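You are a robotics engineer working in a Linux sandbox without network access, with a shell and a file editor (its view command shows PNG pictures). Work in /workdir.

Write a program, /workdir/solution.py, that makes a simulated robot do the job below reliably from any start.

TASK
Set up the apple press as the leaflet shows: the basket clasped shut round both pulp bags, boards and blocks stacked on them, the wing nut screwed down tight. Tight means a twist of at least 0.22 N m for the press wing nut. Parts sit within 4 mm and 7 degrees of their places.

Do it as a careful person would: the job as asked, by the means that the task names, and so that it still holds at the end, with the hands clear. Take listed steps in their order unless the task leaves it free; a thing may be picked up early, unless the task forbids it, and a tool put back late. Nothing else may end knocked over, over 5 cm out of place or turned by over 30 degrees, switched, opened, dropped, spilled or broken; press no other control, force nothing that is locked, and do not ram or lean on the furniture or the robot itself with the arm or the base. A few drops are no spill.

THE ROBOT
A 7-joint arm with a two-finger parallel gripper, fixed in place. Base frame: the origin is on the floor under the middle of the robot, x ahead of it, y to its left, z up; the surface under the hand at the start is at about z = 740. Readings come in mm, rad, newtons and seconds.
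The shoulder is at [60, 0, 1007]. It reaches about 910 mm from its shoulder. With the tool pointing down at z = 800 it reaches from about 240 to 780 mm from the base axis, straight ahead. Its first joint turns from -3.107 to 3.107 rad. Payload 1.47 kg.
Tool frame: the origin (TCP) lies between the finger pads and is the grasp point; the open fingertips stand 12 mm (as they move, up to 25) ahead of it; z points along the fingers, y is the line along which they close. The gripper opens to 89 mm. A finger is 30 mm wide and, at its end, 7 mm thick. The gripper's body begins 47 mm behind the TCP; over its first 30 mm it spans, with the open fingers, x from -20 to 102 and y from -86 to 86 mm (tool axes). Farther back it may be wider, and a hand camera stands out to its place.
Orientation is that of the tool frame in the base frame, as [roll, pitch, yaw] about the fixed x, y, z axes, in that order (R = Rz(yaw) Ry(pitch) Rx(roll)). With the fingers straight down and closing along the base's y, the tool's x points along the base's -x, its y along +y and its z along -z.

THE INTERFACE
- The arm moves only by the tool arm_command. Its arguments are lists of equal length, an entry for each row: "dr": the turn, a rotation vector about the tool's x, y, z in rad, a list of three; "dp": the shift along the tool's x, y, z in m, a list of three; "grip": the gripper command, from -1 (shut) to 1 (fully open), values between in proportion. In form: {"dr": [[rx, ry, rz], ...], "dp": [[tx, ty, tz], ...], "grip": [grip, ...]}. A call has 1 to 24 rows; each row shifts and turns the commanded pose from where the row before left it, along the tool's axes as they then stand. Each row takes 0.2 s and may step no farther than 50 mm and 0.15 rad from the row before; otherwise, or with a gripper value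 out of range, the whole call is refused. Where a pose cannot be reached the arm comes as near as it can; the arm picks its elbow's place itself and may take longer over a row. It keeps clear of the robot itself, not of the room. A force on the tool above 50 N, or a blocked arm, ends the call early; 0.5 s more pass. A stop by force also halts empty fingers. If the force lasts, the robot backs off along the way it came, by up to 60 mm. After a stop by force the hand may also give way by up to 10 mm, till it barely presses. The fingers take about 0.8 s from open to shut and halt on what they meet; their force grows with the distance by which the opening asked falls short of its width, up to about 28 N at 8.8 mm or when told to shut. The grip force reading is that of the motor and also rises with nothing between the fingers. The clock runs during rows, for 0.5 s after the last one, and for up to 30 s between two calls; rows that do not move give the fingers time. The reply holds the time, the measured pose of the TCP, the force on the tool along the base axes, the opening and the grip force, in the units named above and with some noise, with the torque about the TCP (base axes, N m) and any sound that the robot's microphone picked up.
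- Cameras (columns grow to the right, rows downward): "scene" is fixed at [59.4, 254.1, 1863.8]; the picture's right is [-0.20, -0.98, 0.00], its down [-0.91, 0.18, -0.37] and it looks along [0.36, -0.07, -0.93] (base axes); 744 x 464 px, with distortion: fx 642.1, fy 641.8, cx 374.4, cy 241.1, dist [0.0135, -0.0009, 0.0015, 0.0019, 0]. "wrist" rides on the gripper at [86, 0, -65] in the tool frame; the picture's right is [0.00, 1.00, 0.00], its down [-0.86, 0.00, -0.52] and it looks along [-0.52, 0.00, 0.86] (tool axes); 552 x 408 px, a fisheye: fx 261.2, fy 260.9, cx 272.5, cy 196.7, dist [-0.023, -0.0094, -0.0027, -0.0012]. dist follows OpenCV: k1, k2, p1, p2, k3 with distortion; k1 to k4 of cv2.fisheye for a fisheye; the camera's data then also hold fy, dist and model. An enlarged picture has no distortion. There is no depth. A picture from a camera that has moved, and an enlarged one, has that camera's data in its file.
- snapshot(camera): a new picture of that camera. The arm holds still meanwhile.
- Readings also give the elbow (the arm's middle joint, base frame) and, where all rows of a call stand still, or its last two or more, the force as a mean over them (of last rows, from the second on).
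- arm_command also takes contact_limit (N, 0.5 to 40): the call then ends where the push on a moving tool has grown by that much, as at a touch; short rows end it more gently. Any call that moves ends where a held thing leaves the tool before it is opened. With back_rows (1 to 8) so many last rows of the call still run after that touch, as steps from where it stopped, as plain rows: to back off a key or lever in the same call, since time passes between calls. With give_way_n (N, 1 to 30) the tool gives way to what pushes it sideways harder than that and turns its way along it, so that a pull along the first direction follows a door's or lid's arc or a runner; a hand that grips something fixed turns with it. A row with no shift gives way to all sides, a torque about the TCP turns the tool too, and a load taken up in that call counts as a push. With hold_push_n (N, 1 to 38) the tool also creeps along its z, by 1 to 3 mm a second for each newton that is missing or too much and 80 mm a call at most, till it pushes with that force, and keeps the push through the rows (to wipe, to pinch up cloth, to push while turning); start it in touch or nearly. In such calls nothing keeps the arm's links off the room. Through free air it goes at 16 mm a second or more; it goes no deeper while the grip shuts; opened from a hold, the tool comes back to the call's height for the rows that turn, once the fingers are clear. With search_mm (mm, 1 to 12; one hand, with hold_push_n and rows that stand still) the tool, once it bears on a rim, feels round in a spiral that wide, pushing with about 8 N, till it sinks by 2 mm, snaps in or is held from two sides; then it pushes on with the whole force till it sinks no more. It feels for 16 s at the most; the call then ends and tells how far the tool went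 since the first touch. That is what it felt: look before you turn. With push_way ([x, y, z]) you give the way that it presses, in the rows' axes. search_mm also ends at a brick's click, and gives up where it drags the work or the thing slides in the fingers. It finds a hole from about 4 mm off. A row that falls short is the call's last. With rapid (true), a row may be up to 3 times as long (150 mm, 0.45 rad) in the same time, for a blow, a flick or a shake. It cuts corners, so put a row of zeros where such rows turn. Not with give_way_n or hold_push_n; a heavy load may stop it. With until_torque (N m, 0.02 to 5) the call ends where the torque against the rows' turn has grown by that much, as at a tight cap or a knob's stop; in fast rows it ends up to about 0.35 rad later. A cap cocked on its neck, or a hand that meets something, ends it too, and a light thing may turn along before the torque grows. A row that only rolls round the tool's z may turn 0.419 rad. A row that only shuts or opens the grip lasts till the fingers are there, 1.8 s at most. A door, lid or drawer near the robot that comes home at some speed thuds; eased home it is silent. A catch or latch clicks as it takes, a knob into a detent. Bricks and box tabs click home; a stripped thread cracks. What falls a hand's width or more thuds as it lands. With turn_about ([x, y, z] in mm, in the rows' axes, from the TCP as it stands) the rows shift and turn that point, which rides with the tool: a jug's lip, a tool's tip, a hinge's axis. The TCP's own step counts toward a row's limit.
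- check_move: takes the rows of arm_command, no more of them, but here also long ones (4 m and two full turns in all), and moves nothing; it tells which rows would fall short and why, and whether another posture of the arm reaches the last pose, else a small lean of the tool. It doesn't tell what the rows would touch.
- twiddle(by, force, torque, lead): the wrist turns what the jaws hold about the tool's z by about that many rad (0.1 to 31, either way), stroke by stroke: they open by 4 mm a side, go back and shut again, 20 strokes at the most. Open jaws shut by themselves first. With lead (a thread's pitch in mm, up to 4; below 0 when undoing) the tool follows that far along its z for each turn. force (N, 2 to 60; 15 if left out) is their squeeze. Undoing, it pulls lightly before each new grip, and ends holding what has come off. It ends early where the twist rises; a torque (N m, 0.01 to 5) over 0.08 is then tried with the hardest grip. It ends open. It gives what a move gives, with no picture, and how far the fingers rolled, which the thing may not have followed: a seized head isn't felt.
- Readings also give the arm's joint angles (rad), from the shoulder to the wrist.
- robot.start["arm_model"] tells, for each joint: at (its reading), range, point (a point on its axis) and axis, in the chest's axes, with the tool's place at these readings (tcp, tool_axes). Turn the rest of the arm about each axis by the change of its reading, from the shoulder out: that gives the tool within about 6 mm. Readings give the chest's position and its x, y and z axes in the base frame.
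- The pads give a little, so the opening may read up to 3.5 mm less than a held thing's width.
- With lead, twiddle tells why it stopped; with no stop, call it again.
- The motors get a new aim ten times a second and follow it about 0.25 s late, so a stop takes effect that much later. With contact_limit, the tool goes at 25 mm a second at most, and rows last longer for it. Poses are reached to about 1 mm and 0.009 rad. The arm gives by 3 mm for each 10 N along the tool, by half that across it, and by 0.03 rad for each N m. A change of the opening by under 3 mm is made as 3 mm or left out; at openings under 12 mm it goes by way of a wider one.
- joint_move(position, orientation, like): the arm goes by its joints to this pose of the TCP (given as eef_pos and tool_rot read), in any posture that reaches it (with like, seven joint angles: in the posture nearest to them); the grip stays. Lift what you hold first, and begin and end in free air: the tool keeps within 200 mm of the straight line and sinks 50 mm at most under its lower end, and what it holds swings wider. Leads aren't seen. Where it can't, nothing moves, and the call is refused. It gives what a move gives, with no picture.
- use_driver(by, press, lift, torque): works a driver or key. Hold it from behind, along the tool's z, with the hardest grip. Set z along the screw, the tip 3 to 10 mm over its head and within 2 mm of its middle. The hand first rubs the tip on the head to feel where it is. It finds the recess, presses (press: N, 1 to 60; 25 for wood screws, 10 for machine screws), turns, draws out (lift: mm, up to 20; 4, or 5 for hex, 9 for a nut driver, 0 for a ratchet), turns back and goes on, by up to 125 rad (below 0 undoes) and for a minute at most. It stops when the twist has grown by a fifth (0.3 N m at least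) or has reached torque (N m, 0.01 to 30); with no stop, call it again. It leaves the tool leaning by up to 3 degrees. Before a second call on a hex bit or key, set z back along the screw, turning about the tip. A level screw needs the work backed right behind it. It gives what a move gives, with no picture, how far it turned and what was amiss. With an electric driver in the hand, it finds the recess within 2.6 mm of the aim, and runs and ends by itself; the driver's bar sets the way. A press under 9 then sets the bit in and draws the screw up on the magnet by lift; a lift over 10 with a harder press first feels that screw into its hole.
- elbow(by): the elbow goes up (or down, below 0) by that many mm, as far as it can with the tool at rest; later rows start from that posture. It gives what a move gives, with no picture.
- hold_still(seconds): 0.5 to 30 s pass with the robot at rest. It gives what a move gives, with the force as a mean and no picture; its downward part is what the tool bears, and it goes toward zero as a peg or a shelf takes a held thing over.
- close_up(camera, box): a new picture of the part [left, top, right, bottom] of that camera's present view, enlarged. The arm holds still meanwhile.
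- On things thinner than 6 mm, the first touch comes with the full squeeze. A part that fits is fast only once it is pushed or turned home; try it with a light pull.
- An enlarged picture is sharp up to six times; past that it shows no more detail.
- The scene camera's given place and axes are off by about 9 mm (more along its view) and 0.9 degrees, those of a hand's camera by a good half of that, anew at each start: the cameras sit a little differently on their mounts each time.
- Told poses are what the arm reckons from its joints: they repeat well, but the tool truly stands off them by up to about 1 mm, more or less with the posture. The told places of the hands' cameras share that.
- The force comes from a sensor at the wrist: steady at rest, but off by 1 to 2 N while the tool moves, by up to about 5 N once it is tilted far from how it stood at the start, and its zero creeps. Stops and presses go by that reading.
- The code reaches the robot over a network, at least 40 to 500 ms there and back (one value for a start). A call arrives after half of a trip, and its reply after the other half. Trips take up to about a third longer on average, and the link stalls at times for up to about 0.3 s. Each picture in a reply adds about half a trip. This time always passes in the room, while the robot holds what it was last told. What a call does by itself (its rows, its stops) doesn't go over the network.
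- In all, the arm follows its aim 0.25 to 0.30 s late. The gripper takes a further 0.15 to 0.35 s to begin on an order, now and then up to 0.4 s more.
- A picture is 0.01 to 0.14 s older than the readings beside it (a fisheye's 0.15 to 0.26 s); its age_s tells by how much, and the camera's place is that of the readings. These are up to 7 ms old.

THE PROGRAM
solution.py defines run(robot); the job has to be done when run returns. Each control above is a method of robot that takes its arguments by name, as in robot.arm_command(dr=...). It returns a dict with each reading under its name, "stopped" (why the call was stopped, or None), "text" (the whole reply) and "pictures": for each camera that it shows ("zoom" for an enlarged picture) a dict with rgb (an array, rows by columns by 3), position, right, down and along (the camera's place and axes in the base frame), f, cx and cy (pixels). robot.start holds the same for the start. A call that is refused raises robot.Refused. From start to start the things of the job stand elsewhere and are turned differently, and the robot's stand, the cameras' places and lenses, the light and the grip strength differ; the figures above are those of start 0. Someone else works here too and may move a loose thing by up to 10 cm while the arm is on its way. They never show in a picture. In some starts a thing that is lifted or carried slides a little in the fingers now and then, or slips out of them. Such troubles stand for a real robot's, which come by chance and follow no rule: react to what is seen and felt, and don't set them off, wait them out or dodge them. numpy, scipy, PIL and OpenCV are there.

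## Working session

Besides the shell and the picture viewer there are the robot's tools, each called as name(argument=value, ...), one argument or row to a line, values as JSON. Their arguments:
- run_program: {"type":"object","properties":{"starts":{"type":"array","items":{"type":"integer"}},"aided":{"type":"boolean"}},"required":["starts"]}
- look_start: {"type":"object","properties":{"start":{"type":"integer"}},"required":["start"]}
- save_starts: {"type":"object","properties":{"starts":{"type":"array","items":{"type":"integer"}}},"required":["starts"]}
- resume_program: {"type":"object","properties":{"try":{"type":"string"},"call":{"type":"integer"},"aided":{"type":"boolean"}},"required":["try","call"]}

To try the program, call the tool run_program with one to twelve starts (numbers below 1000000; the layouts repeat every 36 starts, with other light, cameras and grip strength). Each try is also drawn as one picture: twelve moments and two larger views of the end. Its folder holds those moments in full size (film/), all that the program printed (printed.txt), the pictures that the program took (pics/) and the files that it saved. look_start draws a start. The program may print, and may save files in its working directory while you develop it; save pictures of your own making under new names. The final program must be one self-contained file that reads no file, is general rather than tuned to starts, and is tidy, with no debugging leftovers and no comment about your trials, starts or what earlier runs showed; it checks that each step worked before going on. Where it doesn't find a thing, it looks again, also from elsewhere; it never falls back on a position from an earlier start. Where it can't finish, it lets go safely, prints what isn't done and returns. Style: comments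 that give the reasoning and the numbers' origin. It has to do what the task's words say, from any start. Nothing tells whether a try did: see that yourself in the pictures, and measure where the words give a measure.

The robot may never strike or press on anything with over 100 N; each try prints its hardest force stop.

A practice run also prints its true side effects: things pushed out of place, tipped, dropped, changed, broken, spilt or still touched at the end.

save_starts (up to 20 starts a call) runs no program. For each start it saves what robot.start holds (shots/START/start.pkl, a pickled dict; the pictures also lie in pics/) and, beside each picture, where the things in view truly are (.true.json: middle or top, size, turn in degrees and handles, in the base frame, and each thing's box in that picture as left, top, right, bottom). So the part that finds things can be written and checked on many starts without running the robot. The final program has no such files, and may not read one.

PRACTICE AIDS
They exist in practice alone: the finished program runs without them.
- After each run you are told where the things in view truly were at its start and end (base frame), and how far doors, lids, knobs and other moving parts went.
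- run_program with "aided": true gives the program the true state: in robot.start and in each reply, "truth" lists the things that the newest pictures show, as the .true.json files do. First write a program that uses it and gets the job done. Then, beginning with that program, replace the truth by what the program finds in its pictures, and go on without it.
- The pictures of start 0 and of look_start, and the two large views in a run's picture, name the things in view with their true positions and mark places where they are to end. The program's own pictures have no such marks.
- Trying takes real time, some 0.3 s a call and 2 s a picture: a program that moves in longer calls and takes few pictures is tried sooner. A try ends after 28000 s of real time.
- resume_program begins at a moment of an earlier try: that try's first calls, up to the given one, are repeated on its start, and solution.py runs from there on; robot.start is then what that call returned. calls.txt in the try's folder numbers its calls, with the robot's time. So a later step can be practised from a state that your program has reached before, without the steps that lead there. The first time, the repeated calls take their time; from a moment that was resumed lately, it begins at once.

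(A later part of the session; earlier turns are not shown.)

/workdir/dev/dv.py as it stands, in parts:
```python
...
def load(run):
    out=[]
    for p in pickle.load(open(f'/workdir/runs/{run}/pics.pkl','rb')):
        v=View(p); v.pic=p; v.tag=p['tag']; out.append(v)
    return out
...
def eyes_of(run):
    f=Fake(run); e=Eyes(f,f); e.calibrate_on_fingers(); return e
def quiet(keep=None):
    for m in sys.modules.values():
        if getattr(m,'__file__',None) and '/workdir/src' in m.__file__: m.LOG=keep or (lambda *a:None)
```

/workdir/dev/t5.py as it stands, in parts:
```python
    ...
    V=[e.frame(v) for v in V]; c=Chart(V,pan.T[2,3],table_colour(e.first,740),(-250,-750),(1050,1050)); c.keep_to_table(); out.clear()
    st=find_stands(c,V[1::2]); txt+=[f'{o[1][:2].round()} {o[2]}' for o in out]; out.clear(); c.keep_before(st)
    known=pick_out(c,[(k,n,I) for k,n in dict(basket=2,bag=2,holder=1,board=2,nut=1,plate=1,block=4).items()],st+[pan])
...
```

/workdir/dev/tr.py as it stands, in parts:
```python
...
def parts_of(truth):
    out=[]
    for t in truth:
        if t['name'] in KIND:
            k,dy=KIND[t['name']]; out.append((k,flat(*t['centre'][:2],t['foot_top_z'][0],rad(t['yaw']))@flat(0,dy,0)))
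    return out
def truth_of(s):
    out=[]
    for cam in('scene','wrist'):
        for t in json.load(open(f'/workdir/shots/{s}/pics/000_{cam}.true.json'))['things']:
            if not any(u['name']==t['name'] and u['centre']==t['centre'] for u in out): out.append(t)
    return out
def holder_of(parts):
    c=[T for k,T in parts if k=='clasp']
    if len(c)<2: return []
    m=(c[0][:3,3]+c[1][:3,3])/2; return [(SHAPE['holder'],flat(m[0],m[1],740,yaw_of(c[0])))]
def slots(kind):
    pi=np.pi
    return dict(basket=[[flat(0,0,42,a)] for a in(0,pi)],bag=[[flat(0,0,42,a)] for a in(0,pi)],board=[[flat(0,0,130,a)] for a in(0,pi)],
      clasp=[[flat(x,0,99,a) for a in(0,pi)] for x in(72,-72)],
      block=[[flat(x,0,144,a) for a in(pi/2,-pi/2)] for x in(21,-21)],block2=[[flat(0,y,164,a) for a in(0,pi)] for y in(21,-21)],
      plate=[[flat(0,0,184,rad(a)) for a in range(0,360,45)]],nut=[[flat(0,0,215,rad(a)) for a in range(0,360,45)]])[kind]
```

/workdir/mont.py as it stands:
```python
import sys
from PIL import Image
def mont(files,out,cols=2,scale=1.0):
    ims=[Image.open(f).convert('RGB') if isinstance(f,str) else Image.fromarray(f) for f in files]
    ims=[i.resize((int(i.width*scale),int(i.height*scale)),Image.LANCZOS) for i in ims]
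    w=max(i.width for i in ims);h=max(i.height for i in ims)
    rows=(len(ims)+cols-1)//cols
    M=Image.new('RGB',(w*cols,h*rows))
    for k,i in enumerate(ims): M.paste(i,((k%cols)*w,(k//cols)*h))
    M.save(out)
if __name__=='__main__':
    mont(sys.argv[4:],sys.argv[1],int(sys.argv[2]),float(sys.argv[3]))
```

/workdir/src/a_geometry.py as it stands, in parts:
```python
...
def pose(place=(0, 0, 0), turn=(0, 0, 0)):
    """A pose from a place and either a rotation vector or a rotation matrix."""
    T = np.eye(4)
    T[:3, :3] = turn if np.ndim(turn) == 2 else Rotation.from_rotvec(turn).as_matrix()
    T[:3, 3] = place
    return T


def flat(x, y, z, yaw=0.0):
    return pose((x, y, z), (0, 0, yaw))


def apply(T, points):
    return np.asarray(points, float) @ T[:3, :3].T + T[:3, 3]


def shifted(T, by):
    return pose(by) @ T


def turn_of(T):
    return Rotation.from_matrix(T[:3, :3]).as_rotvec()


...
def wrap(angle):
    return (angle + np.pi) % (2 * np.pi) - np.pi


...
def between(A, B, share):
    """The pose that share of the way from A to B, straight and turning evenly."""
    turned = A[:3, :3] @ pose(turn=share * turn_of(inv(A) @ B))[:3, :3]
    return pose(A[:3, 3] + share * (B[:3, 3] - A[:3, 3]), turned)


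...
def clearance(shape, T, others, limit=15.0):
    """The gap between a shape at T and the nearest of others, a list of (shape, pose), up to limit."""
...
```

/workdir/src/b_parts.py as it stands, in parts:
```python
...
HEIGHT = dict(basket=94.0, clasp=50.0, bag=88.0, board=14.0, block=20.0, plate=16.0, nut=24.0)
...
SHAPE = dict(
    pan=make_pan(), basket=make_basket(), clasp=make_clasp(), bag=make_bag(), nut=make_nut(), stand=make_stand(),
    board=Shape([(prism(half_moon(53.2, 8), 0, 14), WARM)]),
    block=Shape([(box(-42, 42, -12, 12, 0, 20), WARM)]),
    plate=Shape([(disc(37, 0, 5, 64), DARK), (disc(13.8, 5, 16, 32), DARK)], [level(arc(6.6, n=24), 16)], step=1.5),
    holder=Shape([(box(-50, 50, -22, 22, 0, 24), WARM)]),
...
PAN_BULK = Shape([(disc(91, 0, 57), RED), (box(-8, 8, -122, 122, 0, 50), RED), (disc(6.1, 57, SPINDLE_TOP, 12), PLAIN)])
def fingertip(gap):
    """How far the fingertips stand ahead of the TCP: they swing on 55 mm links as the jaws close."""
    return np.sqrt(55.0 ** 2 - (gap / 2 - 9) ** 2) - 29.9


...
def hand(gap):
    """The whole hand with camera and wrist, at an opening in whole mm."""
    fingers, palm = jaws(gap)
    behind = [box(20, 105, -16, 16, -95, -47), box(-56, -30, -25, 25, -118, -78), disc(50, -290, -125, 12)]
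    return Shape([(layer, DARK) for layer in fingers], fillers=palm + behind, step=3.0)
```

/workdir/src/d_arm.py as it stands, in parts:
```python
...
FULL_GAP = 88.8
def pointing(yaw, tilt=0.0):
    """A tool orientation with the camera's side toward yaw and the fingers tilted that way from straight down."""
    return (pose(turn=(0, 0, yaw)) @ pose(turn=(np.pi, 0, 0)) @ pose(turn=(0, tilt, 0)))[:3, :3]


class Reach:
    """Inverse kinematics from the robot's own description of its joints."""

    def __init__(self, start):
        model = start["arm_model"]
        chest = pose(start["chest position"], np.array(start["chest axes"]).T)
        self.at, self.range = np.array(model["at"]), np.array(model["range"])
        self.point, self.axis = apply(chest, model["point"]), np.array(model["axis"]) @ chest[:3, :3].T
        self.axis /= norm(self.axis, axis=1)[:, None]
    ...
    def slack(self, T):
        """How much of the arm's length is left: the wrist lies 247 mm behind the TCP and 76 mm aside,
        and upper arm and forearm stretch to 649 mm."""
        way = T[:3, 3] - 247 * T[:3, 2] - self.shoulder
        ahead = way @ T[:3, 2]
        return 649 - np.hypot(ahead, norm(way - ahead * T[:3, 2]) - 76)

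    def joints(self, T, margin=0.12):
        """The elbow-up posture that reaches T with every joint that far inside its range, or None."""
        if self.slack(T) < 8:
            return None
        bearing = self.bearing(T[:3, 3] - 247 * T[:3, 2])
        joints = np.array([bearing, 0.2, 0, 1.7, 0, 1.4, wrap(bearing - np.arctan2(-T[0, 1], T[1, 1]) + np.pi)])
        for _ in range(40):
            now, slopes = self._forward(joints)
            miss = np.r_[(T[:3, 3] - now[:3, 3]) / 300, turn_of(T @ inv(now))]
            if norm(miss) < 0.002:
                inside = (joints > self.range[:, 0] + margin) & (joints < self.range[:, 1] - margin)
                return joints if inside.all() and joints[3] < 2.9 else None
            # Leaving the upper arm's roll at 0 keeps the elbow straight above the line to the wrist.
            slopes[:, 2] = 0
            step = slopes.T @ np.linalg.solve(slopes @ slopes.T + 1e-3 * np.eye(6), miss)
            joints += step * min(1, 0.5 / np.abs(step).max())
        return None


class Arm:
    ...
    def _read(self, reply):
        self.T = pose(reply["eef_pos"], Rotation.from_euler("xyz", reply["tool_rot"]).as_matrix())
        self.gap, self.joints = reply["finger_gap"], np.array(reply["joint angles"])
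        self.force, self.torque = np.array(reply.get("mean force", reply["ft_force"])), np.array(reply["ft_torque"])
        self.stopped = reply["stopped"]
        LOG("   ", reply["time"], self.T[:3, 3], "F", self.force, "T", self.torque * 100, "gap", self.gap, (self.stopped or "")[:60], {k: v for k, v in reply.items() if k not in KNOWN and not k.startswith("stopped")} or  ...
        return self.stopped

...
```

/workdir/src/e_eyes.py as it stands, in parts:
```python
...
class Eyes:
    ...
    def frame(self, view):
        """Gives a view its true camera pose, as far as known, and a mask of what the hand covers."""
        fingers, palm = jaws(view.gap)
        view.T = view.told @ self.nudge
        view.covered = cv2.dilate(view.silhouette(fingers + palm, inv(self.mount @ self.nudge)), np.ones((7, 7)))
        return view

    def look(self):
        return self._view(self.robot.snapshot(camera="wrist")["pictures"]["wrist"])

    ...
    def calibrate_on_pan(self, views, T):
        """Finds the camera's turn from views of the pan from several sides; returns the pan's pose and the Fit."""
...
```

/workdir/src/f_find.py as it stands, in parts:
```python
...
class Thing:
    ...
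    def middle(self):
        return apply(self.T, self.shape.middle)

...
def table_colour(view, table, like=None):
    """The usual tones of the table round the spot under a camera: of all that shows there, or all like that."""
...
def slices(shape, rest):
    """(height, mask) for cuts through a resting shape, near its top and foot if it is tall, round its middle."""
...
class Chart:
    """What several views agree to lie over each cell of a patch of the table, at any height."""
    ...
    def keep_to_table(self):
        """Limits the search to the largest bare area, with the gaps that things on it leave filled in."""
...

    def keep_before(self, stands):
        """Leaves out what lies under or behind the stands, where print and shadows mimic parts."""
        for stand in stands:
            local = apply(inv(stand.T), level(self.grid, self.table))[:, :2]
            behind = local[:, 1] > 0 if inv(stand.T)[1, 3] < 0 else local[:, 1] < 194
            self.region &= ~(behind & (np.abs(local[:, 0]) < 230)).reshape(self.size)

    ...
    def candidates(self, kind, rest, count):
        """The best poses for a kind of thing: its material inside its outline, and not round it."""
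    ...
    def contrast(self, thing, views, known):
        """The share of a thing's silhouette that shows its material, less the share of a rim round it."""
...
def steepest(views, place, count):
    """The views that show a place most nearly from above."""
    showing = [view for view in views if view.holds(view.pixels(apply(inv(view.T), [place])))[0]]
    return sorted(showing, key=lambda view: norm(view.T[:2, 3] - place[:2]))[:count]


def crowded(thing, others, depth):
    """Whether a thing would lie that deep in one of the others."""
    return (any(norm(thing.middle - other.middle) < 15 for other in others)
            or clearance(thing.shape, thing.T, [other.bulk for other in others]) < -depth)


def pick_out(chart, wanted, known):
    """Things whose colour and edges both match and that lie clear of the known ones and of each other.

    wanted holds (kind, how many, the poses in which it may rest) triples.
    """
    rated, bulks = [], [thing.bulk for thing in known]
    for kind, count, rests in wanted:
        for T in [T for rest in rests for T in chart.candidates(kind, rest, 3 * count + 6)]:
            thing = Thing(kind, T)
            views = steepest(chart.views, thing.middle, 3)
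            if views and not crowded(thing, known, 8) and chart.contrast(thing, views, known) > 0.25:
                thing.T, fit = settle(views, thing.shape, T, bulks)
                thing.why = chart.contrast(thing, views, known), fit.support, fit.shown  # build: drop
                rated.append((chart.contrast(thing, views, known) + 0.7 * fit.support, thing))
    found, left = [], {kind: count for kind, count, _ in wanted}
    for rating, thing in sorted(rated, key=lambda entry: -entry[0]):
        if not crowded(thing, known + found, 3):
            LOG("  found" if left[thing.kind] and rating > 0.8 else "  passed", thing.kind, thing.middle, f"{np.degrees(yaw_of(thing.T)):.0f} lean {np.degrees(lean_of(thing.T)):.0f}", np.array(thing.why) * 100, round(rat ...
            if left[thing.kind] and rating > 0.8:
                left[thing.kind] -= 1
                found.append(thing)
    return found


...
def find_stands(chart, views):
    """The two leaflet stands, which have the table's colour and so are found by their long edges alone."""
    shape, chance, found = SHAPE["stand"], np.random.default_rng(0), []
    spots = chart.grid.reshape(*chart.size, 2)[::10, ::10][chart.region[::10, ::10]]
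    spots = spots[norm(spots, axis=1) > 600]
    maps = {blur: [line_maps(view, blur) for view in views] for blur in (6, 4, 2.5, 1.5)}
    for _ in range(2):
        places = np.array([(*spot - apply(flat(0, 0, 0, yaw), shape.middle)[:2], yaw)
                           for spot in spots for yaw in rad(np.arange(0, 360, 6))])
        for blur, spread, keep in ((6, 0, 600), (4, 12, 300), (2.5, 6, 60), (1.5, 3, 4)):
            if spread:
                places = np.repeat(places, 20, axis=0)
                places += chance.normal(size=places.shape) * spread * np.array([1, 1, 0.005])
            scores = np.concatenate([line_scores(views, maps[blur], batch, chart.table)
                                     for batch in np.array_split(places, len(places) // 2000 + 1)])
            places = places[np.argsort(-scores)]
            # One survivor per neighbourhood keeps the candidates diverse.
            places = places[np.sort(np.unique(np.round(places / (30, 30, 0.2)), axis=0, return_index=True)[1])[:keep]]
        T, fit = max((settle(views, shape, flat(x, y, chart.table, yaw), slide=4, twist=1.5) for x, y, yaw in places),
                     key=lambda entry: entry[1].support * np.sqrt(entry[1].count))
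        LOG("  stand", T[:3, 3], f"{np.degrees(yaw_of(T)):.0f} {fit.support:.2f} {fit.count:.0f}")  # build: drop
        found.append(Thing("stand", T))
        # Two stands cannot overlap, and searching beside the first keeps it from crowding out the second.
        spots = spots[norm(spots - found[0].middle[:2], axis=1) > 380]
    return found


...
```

View /workdir/tmp/a.png

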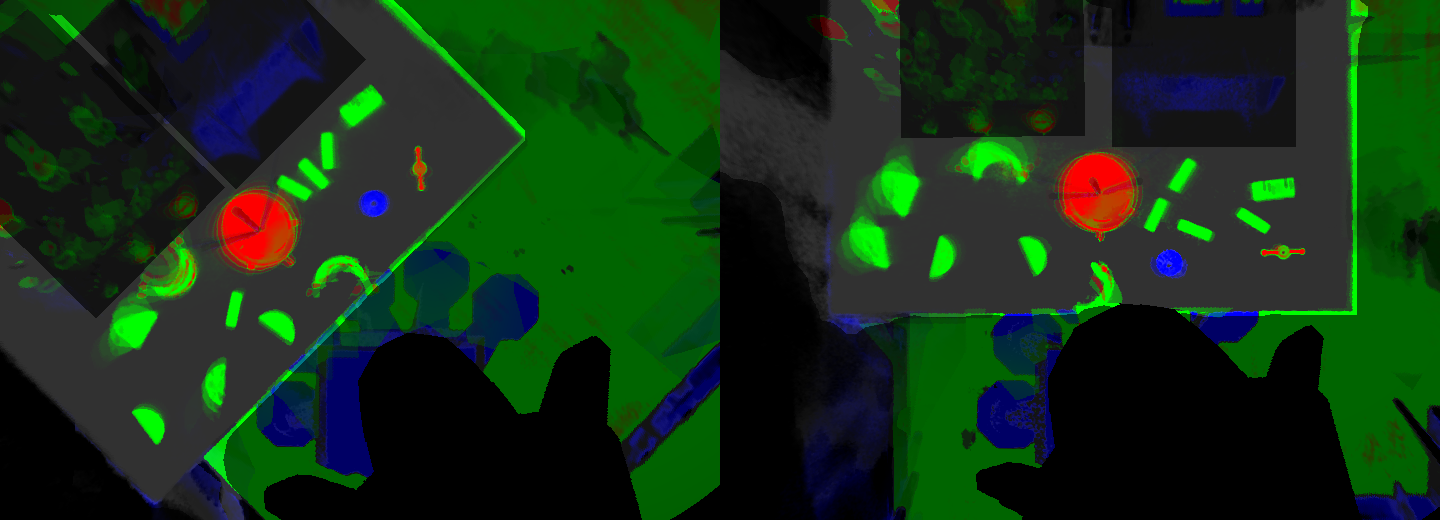

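```bash
cd /workdir/dev; export OMP_NUM_THREADS=1 OPENBLAS_NUM_THREADS=1; cat > q1.py <<'E'
from dv import *
from tr import parts_of,holder_of
out=[]; quiet(lambda *a:out.append(a)); I=[np.eye(4)]; ims=[]
for k in SHAPE:
    if k not in('pan','stand'): print(k,[(h,m.sum()*6.25,m.shape) for h,m in slices(SHAPE[k],I[0])])
s=8;run=f'013_start{s}'
e=eyes_of(run); V=[e.look() for _ in range(9)]; tr=pickle.load(open(f'../runs/{run}/truth.pkl','rb')); tp=parts_of(tr); Z=[e.look() for _ in range(4)]
pan=Thing('pan',e.calibrate_on_pan(Z,[T for k,T in tp if k=='pan'][0])[0]); V=[e.frame(v) for v in V]; c=Chart(V,739.4,table_colour(e.first,740),(-250,-750),(1050,1050)); c.keep_to_table()
for T in c.candidates('basket',I[0],12):
    t=Thing('basket',T); print(t.middle,len(steepest(V,t.middle,3)),crowded(t,[pan],8),c.contrast(t,steepest(V,t.middle,3),[pan]))
E
python q1.py
```

```text
basket [(np.float64(1.0), np.float32(1225.0), (75, 75)), (np.float64(93.0), np.float32(1225.0), (75, 75))]
clasp [(np.float64(49.0), np.float32(43.75), (19, 19))]
bag [(np.float64(3.0), np.float32(2756.25), (51, 51)), (np.float64(87.0), np.float32(3043.75), (51, 51))]
nut [(np.float64(19.0), np.float32(993.75), (55, 55))]
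board [(np.float64(13.0), np.float32(3693.75), (55, 55))]
block [(np.float64(19.0), np.float32(1856.25), (45, 45))]
plate [(np.float64(3.0), np.float32(4256.25), (39, 39))]
holder [(np.float64(23.0), np.float32(4143.75), (53, 53))]
[632.5 347.5 786.4] 3 False 0.8616107359392773
[322.5 107.5 786.4] 1 False 0.9052932418785806
```

```bash
cd /workdir/dev; export OMP_NUM_THREADS=1 OPENBLAS_NUM_THREADS=1; python - <<'E'
p='../src/f_find.py'; s=open(p).read()
s=s.replace('(1.5, 3, 4))','(1.5, 3, 16))').replace('(30, 30, 0.2)','(50, 50, 0.25)').replace('(2.5, 6, 60)','(2.5, 6, 100)')
s=s.replace('chart.candidates(kind, rest, 3 * count + 6)','chart.candidates(kind, rest, 20)')
s=s.replace('''    def keep_before(self, stands):
        """Leaves out what lies under or behind the stands, where print and shadows mimic parts."""
        for stand in stands:
''','''    def leave_out(self, pan, stands):
        """Leaves out the pan, and what lies under or behind the stands, where print and shadows mimic parts."""
        self.region &= (norm(self.grid - pan.T[:2, 3], axis=1) > 92).reshape(self.size)
        for stand in stands:
''')
open(p,'w').write(s)
E
sed -i 's/c.keep_before(st)/c.leave_out(pan,st)/' t5.py
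(python t5.py 013 1 5 8 & python t5.py 013 18 7 21; wait) | sed -E 's/\[[^]]*\]\[[^]]*\] pan[^;]*;//'
```

```text
18 Counter()  [ 875. -108.] 90 0.46 1430; [688. 376.] -93 0.40 1334 26
7 Counter()  [701. 185.] -90 0.50 1275; [ 874. -311.] 90 0.48 1244 25
21 Counter()  [874. 433.] 135 0.48 1775; [416. 647.] -45 0.46 1061; basket e3 [77. 45. 61.]=1.09 28
1 Counter()  [803. 576.] 135 0.51 1806; [261. 861.] -48 0.48 859; basket e2 [74. 48. 58.]=1.07; -holder e21 [59. 54. 82.]=0.97; basket e4 [58. 48. 67.]=0.92 27
5 Counter()  [804. 504.] 135 0.42 1841; [321. 741.] -46 0.40 967; basket e3 [78. 42. 61.]=1.08; -block e163 [43. 46. 83.]=0.76 26
8 Counter({'basket': 1})  [ 875. -162.] 90 0.50 1428; [706. 365.] -89 0.46 1363; -bag e534 [48. 57. 45.]=0.88; -holder e530 [51. 47. 65.]=0.84; -block e201 [46. 36. 77.]=0.72 27
```

```bash
cd /workdir; cat > src/g_plan.py <<'E'
from f_find import *  # build: drop


# ---------------------------------------------------------------- grasps and ways

Grasp = collections.namedtuple("Grasp", "cost T width opening")
Plan = collections.namedtuple("Plan", "cost grasp goal drop")

LET_GO = 7.0  # mm by which the jaws open to let go
LIFT = 30.0  # mm straight up after a grasp: a clasp stands 20 deep in its holder


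def grasp(cost, tip, yaw, tilt, width, play):
    """A grasp in the part's frame, from where the middle of the fingertips is once they have closed."""
    R = pointing(yaw, tilt)
    return Grasp(cost, pose(tip - fingertip(width) * R[:, 2], R), width, min(width + 2 * play, FULL_GAP))


def corner_grasp(cost, corner, yaw, tilt, width, play):
    """A slanting grasp from where the middle of the pads' leading corner is, which is rounded by 4 mm."""
    return grasp(cost, corner + pointing(yaw, tilt) @ (-11 * np.sign(tilt), 0, 4), yaw, tilt, width, play)


def pad_below(x, z, tilt, top):
    """The x of a 1 mm grid of pad points that lie under top, for a fingertip at x, z tilted toward +x."""
    across, up = np.meshgrid(np.arange(-14.5, 15), np.arange(1.5, 38))
    low = z + across * np.sin(tilt) + up * np.cos(tilt) < top
    return (x + across * np.cos(tilt) - up * np.sin(tilt))[low]


@functools.cache
def grasps(kind):
    """The ways to hold a part. They tilt only within the fingers' plane, and cost more the less pad bears."""
    top, found = HEIGHT[kind], []
    tilts = rad([0, 8, -8, 15, -15, 22, -22, 30, -30, 38, -38, 45, -45, 52, -52, 60, -60])
    for side, tilt in itertools.product((1, -1), tilts):
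        yaw, lowest, toward = (1 - side) * np.pi / 2, 15 * abs(np.sin(tilt)), side * np.sign(tilt)
        if kind == "basket":
            for off in rad([0, 21, -21, 42, -42]):
                tip = (-58 * np.sin(off), 58 * np.cos(off), top - 20)
                found.append(grasp(2 * off ** 2, tip, yaw + off, tilt, 10, 8))
        elif kind in ("bag", "board"):
            # The inner finger has to pass beside the spindle, so the grip is off the middle.
            r, depths, enough = (52, (14, 19), 380) if kind == "bag" else (53.2, (6, 8, 10), 210)
            for x, depth in itertools.product((-34, -29, -25, -21, 0, 21, 25, 29, 34), depths):
                touch = pad_below(x, top - depth, side * tilt, top)
                near = np.abs(touch).min()
                width = np.sqrt(r ** 2 - near ** 2) - 8
                weak = (near / 14) ** 2 + 6 * max(0, 1 - (np.abs(touch) < 48).sum() / enough)
                found.append(grasp(weak, (x, 8 + width / 2, top - depth), yaw, tilt, width, 7))
        elif kind == "block":
            for x, height in itertools.product((-30, -26, 0, 26, 30), (8, 12)):
                found.append(grasp((x / 40) ** 2 + height / 12, (x, 0, max(height, lowest + 2)), yaw, tilt, 24, 7))
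        elif kind == "clasp":
            # By its edges, so that the camera sees both prongs. A corner grasp also takes it where it lies.
            if abs(tilt) < rad(25):
                found.append(grasp(0, (0, 0, top - 10), yaw, tilt, 20, 7))
            else:
                found.append(corner_grasp(3, (-2.5 * toward, 0, 38), yaw, tilt, 20, 7))
        elif kind == "plate" and abs(tilt) < rad(35) and side > 0:
            found += [grasp(4 * tilt ** 2, (0, 0, 6.5 + lowest), rad(a), tilt, 27.6, 7) for a in range(0, 360, 30)]
        elif kind == "nut" and abs(tilt) < rad(35):
            found.append(grasp(4 * tilt ** 2, (0, 0, max(7, lowest + 2)), yaw, tilt, 31, 7))
    return found


def drop_for(g, goal, fixed, most):
    """How far above its goal a part has to be let go for the opening hand to keep 2 mm clear, or None."""
    def clear(drop):
        T = shifted(goal @ g.T, drop * UP)
        return all(clearance(hand(round(gap)), T, fixed, 2) >= 2 for gap in (g.width, g.width + LET_GO))

    if clear(0):
        return 0.0
    if not clear(most):
        return None
    low, high = 0.0, most
    while high - low > 1:
        low, high = (low, (low + high) / 2) if clear((low + high) / 2) else ((low + high) / 2, high)
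    return high


class Planner:
    """Finds grasps and ways among obstacles, given as (shape, pose) pairs, that the arm can follow."""

    def __init__(self, reach, table, obstacles):
        self.reach, self.table, self.obstacles = reach, table, obstacles
        # A map of heights in 5 mm cells, with everything grown sideways by two cells.
        top = np.full((520, 520), table, np.float32)
        for shape, T in obstacles:
            points = apply(T, shape.skin)
            np.maximum.at(top, self._cells(points), points[:, 2])
        self.top = cv2.dilate(top, cv2.getStructuringElement(cv2.MORPH_ELLIPSE, (5, 5)))

    @staticmethod
    def _cells(points):
        cells = (points[..., :2] / 5 + 260).astype(int).clip(0, 519)
        return cells[..., 0], cells[..., 1]

    def headroom(self, T, body):
        """How far the points of body, in the frame T, are above whatever lies under them."""
        points = apply(T, body)
        return (points[:, 2] - self.top[self._cells(points)]).min()

    def perch(self, T, gap, height):
        """T raised till the hand is that high over the table and clear of all, and drawn in till it is in reach."""
        body = hand(round(gap)).skin
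        for inward in range(0, 300, 15):
            bearing = self.reach.bearing(T[:3, 3])
            U = shifted(T, -inward * np.array([np.cos(bearing), np.sin(bearing), 0]))
            U = shifted(U, max(0, 20 - self.headroom(U, body), self.table + height - apply(U, body)[:, 2].min()) * UP)
            if self.reach.slack(U) > 15 and self.reach.joints(U) is not None:
                return U
        return None

    def _strain(self, T):
        """A cost for a tilted hand, a stretched arm or a wrist near the end of its turn; None out of reach."""
        if T[2, 2] > -0.47 or abs(T[2, 1]) > 0.2:
            return None
        joints = self.reach.joints(T)
        if joints is None or self.reach.joints(shifted(T, LIFT * UP)) is None:
            return None
        # A hand that leans back from its camera sees the work from above, which is better.
        tilt = heading(T)[1]
        return (tilt ** 2 * (1 if tilt > 0 else 3) + max(0, 40 - self.reach.slack(T)) / 15
                + max(0, abs(joints[6]) - 2.4) * 2)

    def plan(self, thing, goals, fixed, most_drop=0.0, barred=()):
        """The best Plan to bring a thing to one of the goals among the fixed obstacles, or None."""
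        best, options = None, []
        for g in grasps(thing.kind):
            take = thing.T @ g.T
            if not any(g is other for other in barred) and apply(take, hand(round(g.width)).corners)[:, 2].min() > self.table:
                strain = self._strain(take)
                if strain is not None:
                    options.append((g.cost + strain, g, take))
        for cost, g, take in sorted(options, key=lambda option: option[0]):
            if best and cost >= best.cost:
                break
            room = min(clearance(hand(round(gap)), shifted(take, up * UP), self.obstacles, 12)
                       for gap, up in ((g.width, 0), (g.opening, 0), (g.opening, 20), (g.opening, 45)))
            if room < 2.5:
                continue
            for goal in goals:
                strain = self._strain(goal @ g.T)
                if strain is None or best and cost + 12 / room - 1 + strain >= best.cost:
                    continue
                drop = drop_for(g, goal, fixed, most_drop)
                if drop is not None:
                    total = cost + 12 / room - 1 + strain + 0.08 * drop
                    if best is None or total < best.cost:
                        best = Plan(total, g, goal, drop)
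        return best

    def route(self, start, end, body, margin, height):
        """Poses about 20 mm apart from start to end, as low and short as can be, or None.

        The points of body keep margin over all obstacles and height over the table. The way leaves and
        arrives straight up and down where it has to. Low ways keep a fall short if a part slips out.
        """
        joints = [self.reach.joints(T, 0.02) for T in (start, end)]
        if joints[0] is None or joints[1] is None:
            return None
        # The wrist cannot turn round and round, so its angles at both ends tell which way to turn.
        change = joints[1] - joints[0]
        spin = change[0] - change[6] + wrap(heading(end)[0] - heading(start)[0] - change[0] + change[6])
        unspun = flat(0, 0, 0, -spin) @ end
        first, last = start[:2, 3], end[:2, 3]
        bends = [(first + last) / 2]
        if norm(last - first) > 100:
            bends += [*arc(90, n=6, at=first)[1:], *arc(130, n=10, at=last)[1:], *arc(220, n=10, at=last)[1:]]
        ways = []
        for bend in bends:
            legs = norm(bend - first), norm(last - bend)
            count = int(max(sum(legs) / 20, abs(spin) / 0.12, norm(turn_of(inv(start) @ unspun)) / 0.12)) + 1
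            way, lows = [], []
            for share in np.linspace(0, 1, count + 1):
                T = flat(0, 0, 0, share * spin) @ between(start, unspun, share)
                T[:2, 3] = [np.interp(share * sum(legs), np.cumsum([0, *legs]), xs) for xs in zip(first, bend, last)]
                low = apply(T, body)[:, 2].min() - self.table
                lows.append(low)
                way.append(shifted(T, max(margin - self.headroom(T, body), height - low) * UP))
            # Rising a step early and sinking a step late clears what lies between two poses.
            heights = np.array([T[2, 3] for T in way])
            heights = np.pad(heights, 1, "edge")[np.arange(count + 1)[:, None] + (0, 1, 2)].max(1)
            heights[[0, -1]] = np.maximum(heights[[0, -1]], (start[2, 3], end[2, 3]))
            for T, z in zip(way, heights):
                T[2, 3] = z
            length = sum(legs) + np.abs(np.diff([start[2, 3], *heights, end[2, 3]])).sum() / 2
            ways.append((length * (heights.mean() - min(start[2, 3], end[2, 3]) + 120), way))
        for _, way in sorted(ways, key=lambda entry: entry[0]):
            if all(self.reach.slack(T) > 8 for T in way) and all(self.reach.joints(T, 0.02) is not None for T in way):
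                return [*way, end]
        return None
E
python - <<'E'
p='/workdir/src/d_arm.py'; s=open(p).read()
s=s.replace('''class Reach:''','''def heading(T):
    """The yaw and tilt of a tool pose."""
    yaw = np.arctan2(T[0, 1], -T[1, 1])
    return yaw, np.arctan2(T[:2, 2] @ (np.cos(yaw), np.sin(yaw)), -T[2, 2])


class Reach:''')
s=s.replace("wrap(bearing - np.arctan2(-T[0, 1], T[1, 1]) + np.pi)","wrap(bearing - heading(T)[0])")
s=s.replace('''"gap", self.gap, (self.stopped or "")[:60], {k: v for k, v in reply.items() if k not in KNOWN and not k.startswith("stopped")} or "")''','''"gap", self.gap, "q3,7", self.joints[[2, 6]], (self.stopped or "")[:80], {k: v for k, v in reply.items() if k not in KNOWN and not k.startswith("stopped")} or "")''')
open(p,'w').write(s)
p='/workdir/src/g_plan.py'; s=open(p).read()
s=s.replace("way, lows = [], []","way = []").replace("                lows.append(low)\n","")
open(p,'w').write(s)
E
cd dev; cat > t2.py <<'E'
from tr import *
import time
for s in map(int,sys.argv[1:]):
    st=pickle.load(open(f'/workdir/shots/{s}/start.pkl','rb')); R=Reach(st)
    try: tr=pickle.load(open(f'/workdir/runs/013_start{s}/truth.pkl','rb'))
    except: tr=truth_of(s)
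    parts=parts_of(tr); pan=[T for k,T in parts if k=='pan'][0]; loose=[Thing(k,T) for k,T in parts if k!='pan']; extra=holder_of(parts)+[(PAN_BULK,pan)]; fixed=[(SHAPE['pan'],pan)]; txt=[]; t0=time.time()
    for step in ('basket','clasp','bag','board','block','block2','plate','nut'):
        kind=step.rstrip('2'); free=slots(step)
        while free:
            c=[t for t in loose if t.kind==kind]
            if not c: txt.append('no '+kind); fixed.append((SHAPE[kind],pan@free.pop()[0])); continue
            t=c[0]; loose.remove(t); P=Planner(R,740,[x.bulk for x in loose]+fixed+extra)
            o=[(p.cost,j,p) for j,sl in enumerate(free) if (p:=P.plan(t,[pan@g for g in sl],fixed,dict(bag=33,board=9).get(kind,0)))]
            if not o: txt.append(f'NONE {kind} r{norm(t.middle[:2]):.0f}'); fixed.append((SHAPE[kind],pan@free.pop()[0])); continue
            c,j,p=min(o,key=lambda o:o[0]); free.pop(j); g=p.grasp
            porch=dict(basket=(0,40,30),clasp=(0,0,52),bag=(0,40,122),board=(0,40,34),block=(0,0,20),plate=(0,0,46),nut=(0,0,15))[kind]
            h=p.goal@pose(porch)
            if kind=='block': d=h[:3,3]-pan[:3,3]; d[2]=0; h=shifted(h,40*d/norm(d))
            w=P.route(shifted(t.T@g.T,LIFT*UP),h@g.T,np.r_[hand(round(g.width)).skin,apply(inv(g.T),t.shape.skin)],12,20)
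            if w is None: txt.append(f'NOWAY {kind} r{norm(t.middle[:2]):.0f}')
            elif c>4.5 or len(sys.argv)==2: z=np.array([(T@inv(g.T))[2,3]-740 for T in w]); txt.append(f'{kind} c{c:.1f} t{np.degrees(heading(t.T@g.T)[1]):.0f} d{p.drop:.0f} n{len(w)} z{z.mean():.0f}/{z.max():.0f}')
            fixed.append((SHAPE[kind],p.goal))
    print(s,'; '.join(txt),round(time.time()-t0),flush=True)
E
export OMP_NUM_THREADS=1 OPENBLAS_NUM_THREADS=1; python t2.py 0; (python t2.py 1 5 8 2 3 & python t2.py 18 7 21 22 4; wait)
```

```text
0 basket c0.3 t22 d0 n16 z73/106; basket c0.3 t22 d0 n29 z36/72; clasp c0.0 t0 d0 n31 z67/151; clasp c0.0 t0 d0 n21 z51/151; bag c3.0 t22 d27 n20 z57/164; bag c2.5 t8 d24 n29 z82/164; board c0.9 t8 d3 n31 z56/164; board c0.9 t8 d3 n25 z53/164; block c1.1 t0 d0 n17 z78/164; block c1.4 t-0 d0 n14 z175/227; block c1.1 t0 d0 n29 z61/184; block c1.4 t0 d0 n28 z64/184; plate c0.0 t0 d0 n17 z123/230; nut c0.1 t8 d0 n33 z120/230 19
18 NONE bag r765 15
1 NOWAY basket r653; NOWAY bag r662; NOWAY block r517 15
5 NONE bag r828; NONE block r845 13
7  21
8 NONE bag r815 16
21  20
2  20
22  17
3  17
4  19
```

```bash
cd /workdir/dev; export OMP_NUM_THREADS=1 OPENBLAS_NUM_THREADS=1; cat > q1.py <<'E'
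from tr import *
s=5
st=pickle.load(open(f'/workdir/shots/{s}/start.pkl','rb')); R=Reach(st)
T=flat(836,125,740,rad(-179)); P=Planner(R,740,[])
for t in (15,22,30,38,45,52,60):
    g=grasp(0,(30,0,13),np.pi,rad(t),24,7); U=T@g.T; print(t,R.slack(U).round(),R.slack(shifted(U,30*UP)).round(),R.joints(U),P._strain(U),apply(U,hand(24).corners)[:,2].min())
print(R.range)
E
python q1.py
```

```text
15 35.0 35.0 [ 0.2  1.1  0.   1.1 -0.1  0.8  0.2] 0.37211372388522895 749.8303958160632
22 63.0 64.0 [ 0.2  1.   0.   1.3 -0.1  0.5  0.3] 0.14743483117676695 748.2794842337745
30 90.0 92.0 [ 0.2  0.9  0.   1.5 -0.3  0.3  0.4] 0.2741556778080377 746.5944863728671
38 111.0 115.0 [ 0.1  0.9  0.   1.5 -0.8  0.1  0.9] 0.43986755417200724 745.0341645485481
45 124.0 130.0 [ 0.1  0.9  0.   1.4 -1.6  0.   1.7] 0.616850275068085 743.7951020977483
52 132.0 139.0 [ 0.3  1.   0.   1.6  0.5 -0.4 -0.3] 0.8236855031032599 742.4661603021602
60 133.0 142.0 [ 0.3  1.1  0.   1.7  0.4 -0.6 -0.2] 1.0966227112321507 741.1407078564789
[[-3.1  3.1]
 [-2.   2.1]
 [-3.1  3.1]
 [-0.1  3.2]
 [-3.1  3.1]
 [-1.7  3.1]
 [-3.1  3.1]]
```

```bash
cd /workdir/dev; export OMP_NUM_THREADS=1 OPENBLAS_NUM_THREADS=1; cat > q1.py <<'E'
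from tr import *
s=5
st=pickle.load(open(f'/workdir/shots/{s}/start.pkl','rb')); R=Reach(st); parts=parts_of(pickle.load(open(f'/workdir/runs/013_start{s}/truth.pkl','rb'))); pan=[T for k,T in parts if k=='pan'][0]
T=flat(836,125,740,rad(-179)); P=Planner(R,740,[])
fixed=[(SHAPE['pan'],pan)]+[(SHAPE[k.rstrip('2')],pan@sl[0]) for k in('basket','clasp','bag','board','block') for sl in slots(k)]+[(SHAPE['block'],pan@slots('block2')[0][0])]
for t in (15,22,30):
  for x in(30,-30):
    g=grasp(0,(x,0,13),np.pi,rad(t),24,7)
    for G in slots('block2')[1]:
        U=pan@G@g.T; print(t,x,R.joints(U),P._strain(U),[round(clearance(hand(gap),U,fixed,9),1) for gap in(24,31)])
E
python q1.py
```

```text
15 30 [ 0.9  0.   0.   2.2 -0.1  0.7  0.2] 0.06853891945200945 [np.float64(4.1), np.float64(2.1)]
15 30 None None [np.float64(4.1), np.float64(2.1)]
15 -30 [ 0.9  0.2  0.   1.9 -0.   0.7  0.2] 0.06853891945200945 [np.float64(-0.1), np.float64(-0.5)]
15 -30 None None [np.float64(-0.1), np.float64(-0.5)]
22 30 [ 0.9 -0.   0.   2.3 -0.1  0.5  0.2] 0.14743483117676698 [np.float64(4.1), np.float64(0.9)]
22 30 None None [np.float64(4.1), np.float64(0.9)]
22 -30 [ 0.9  0.1  0.   2.1 -0.1  0.5  0.2] 0.14743483117676698 [np.float64(-4.5), np.float64(-4.5)]
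22 -30 None None [np.float64(-4.5), np.float64(-4.5)]
30 30 [ 0.9 -0.1  0.   2.4 -0.2  0.3  0.3] 0.2741556778080377 [np.float64(4.1), np.float64(0.6)]
30 30 None None [np.float64(4.1), np.float64(0.6)]
30 -30 [ 0.9  0.1  0.   2.2 -0.2  0.3  0.3] 0.2741556778080377 [np.float64(-9.2), np.float64(-8.1)]
30 -30 None None [np.float64(-9.8), np.float64(-8.2)]
```

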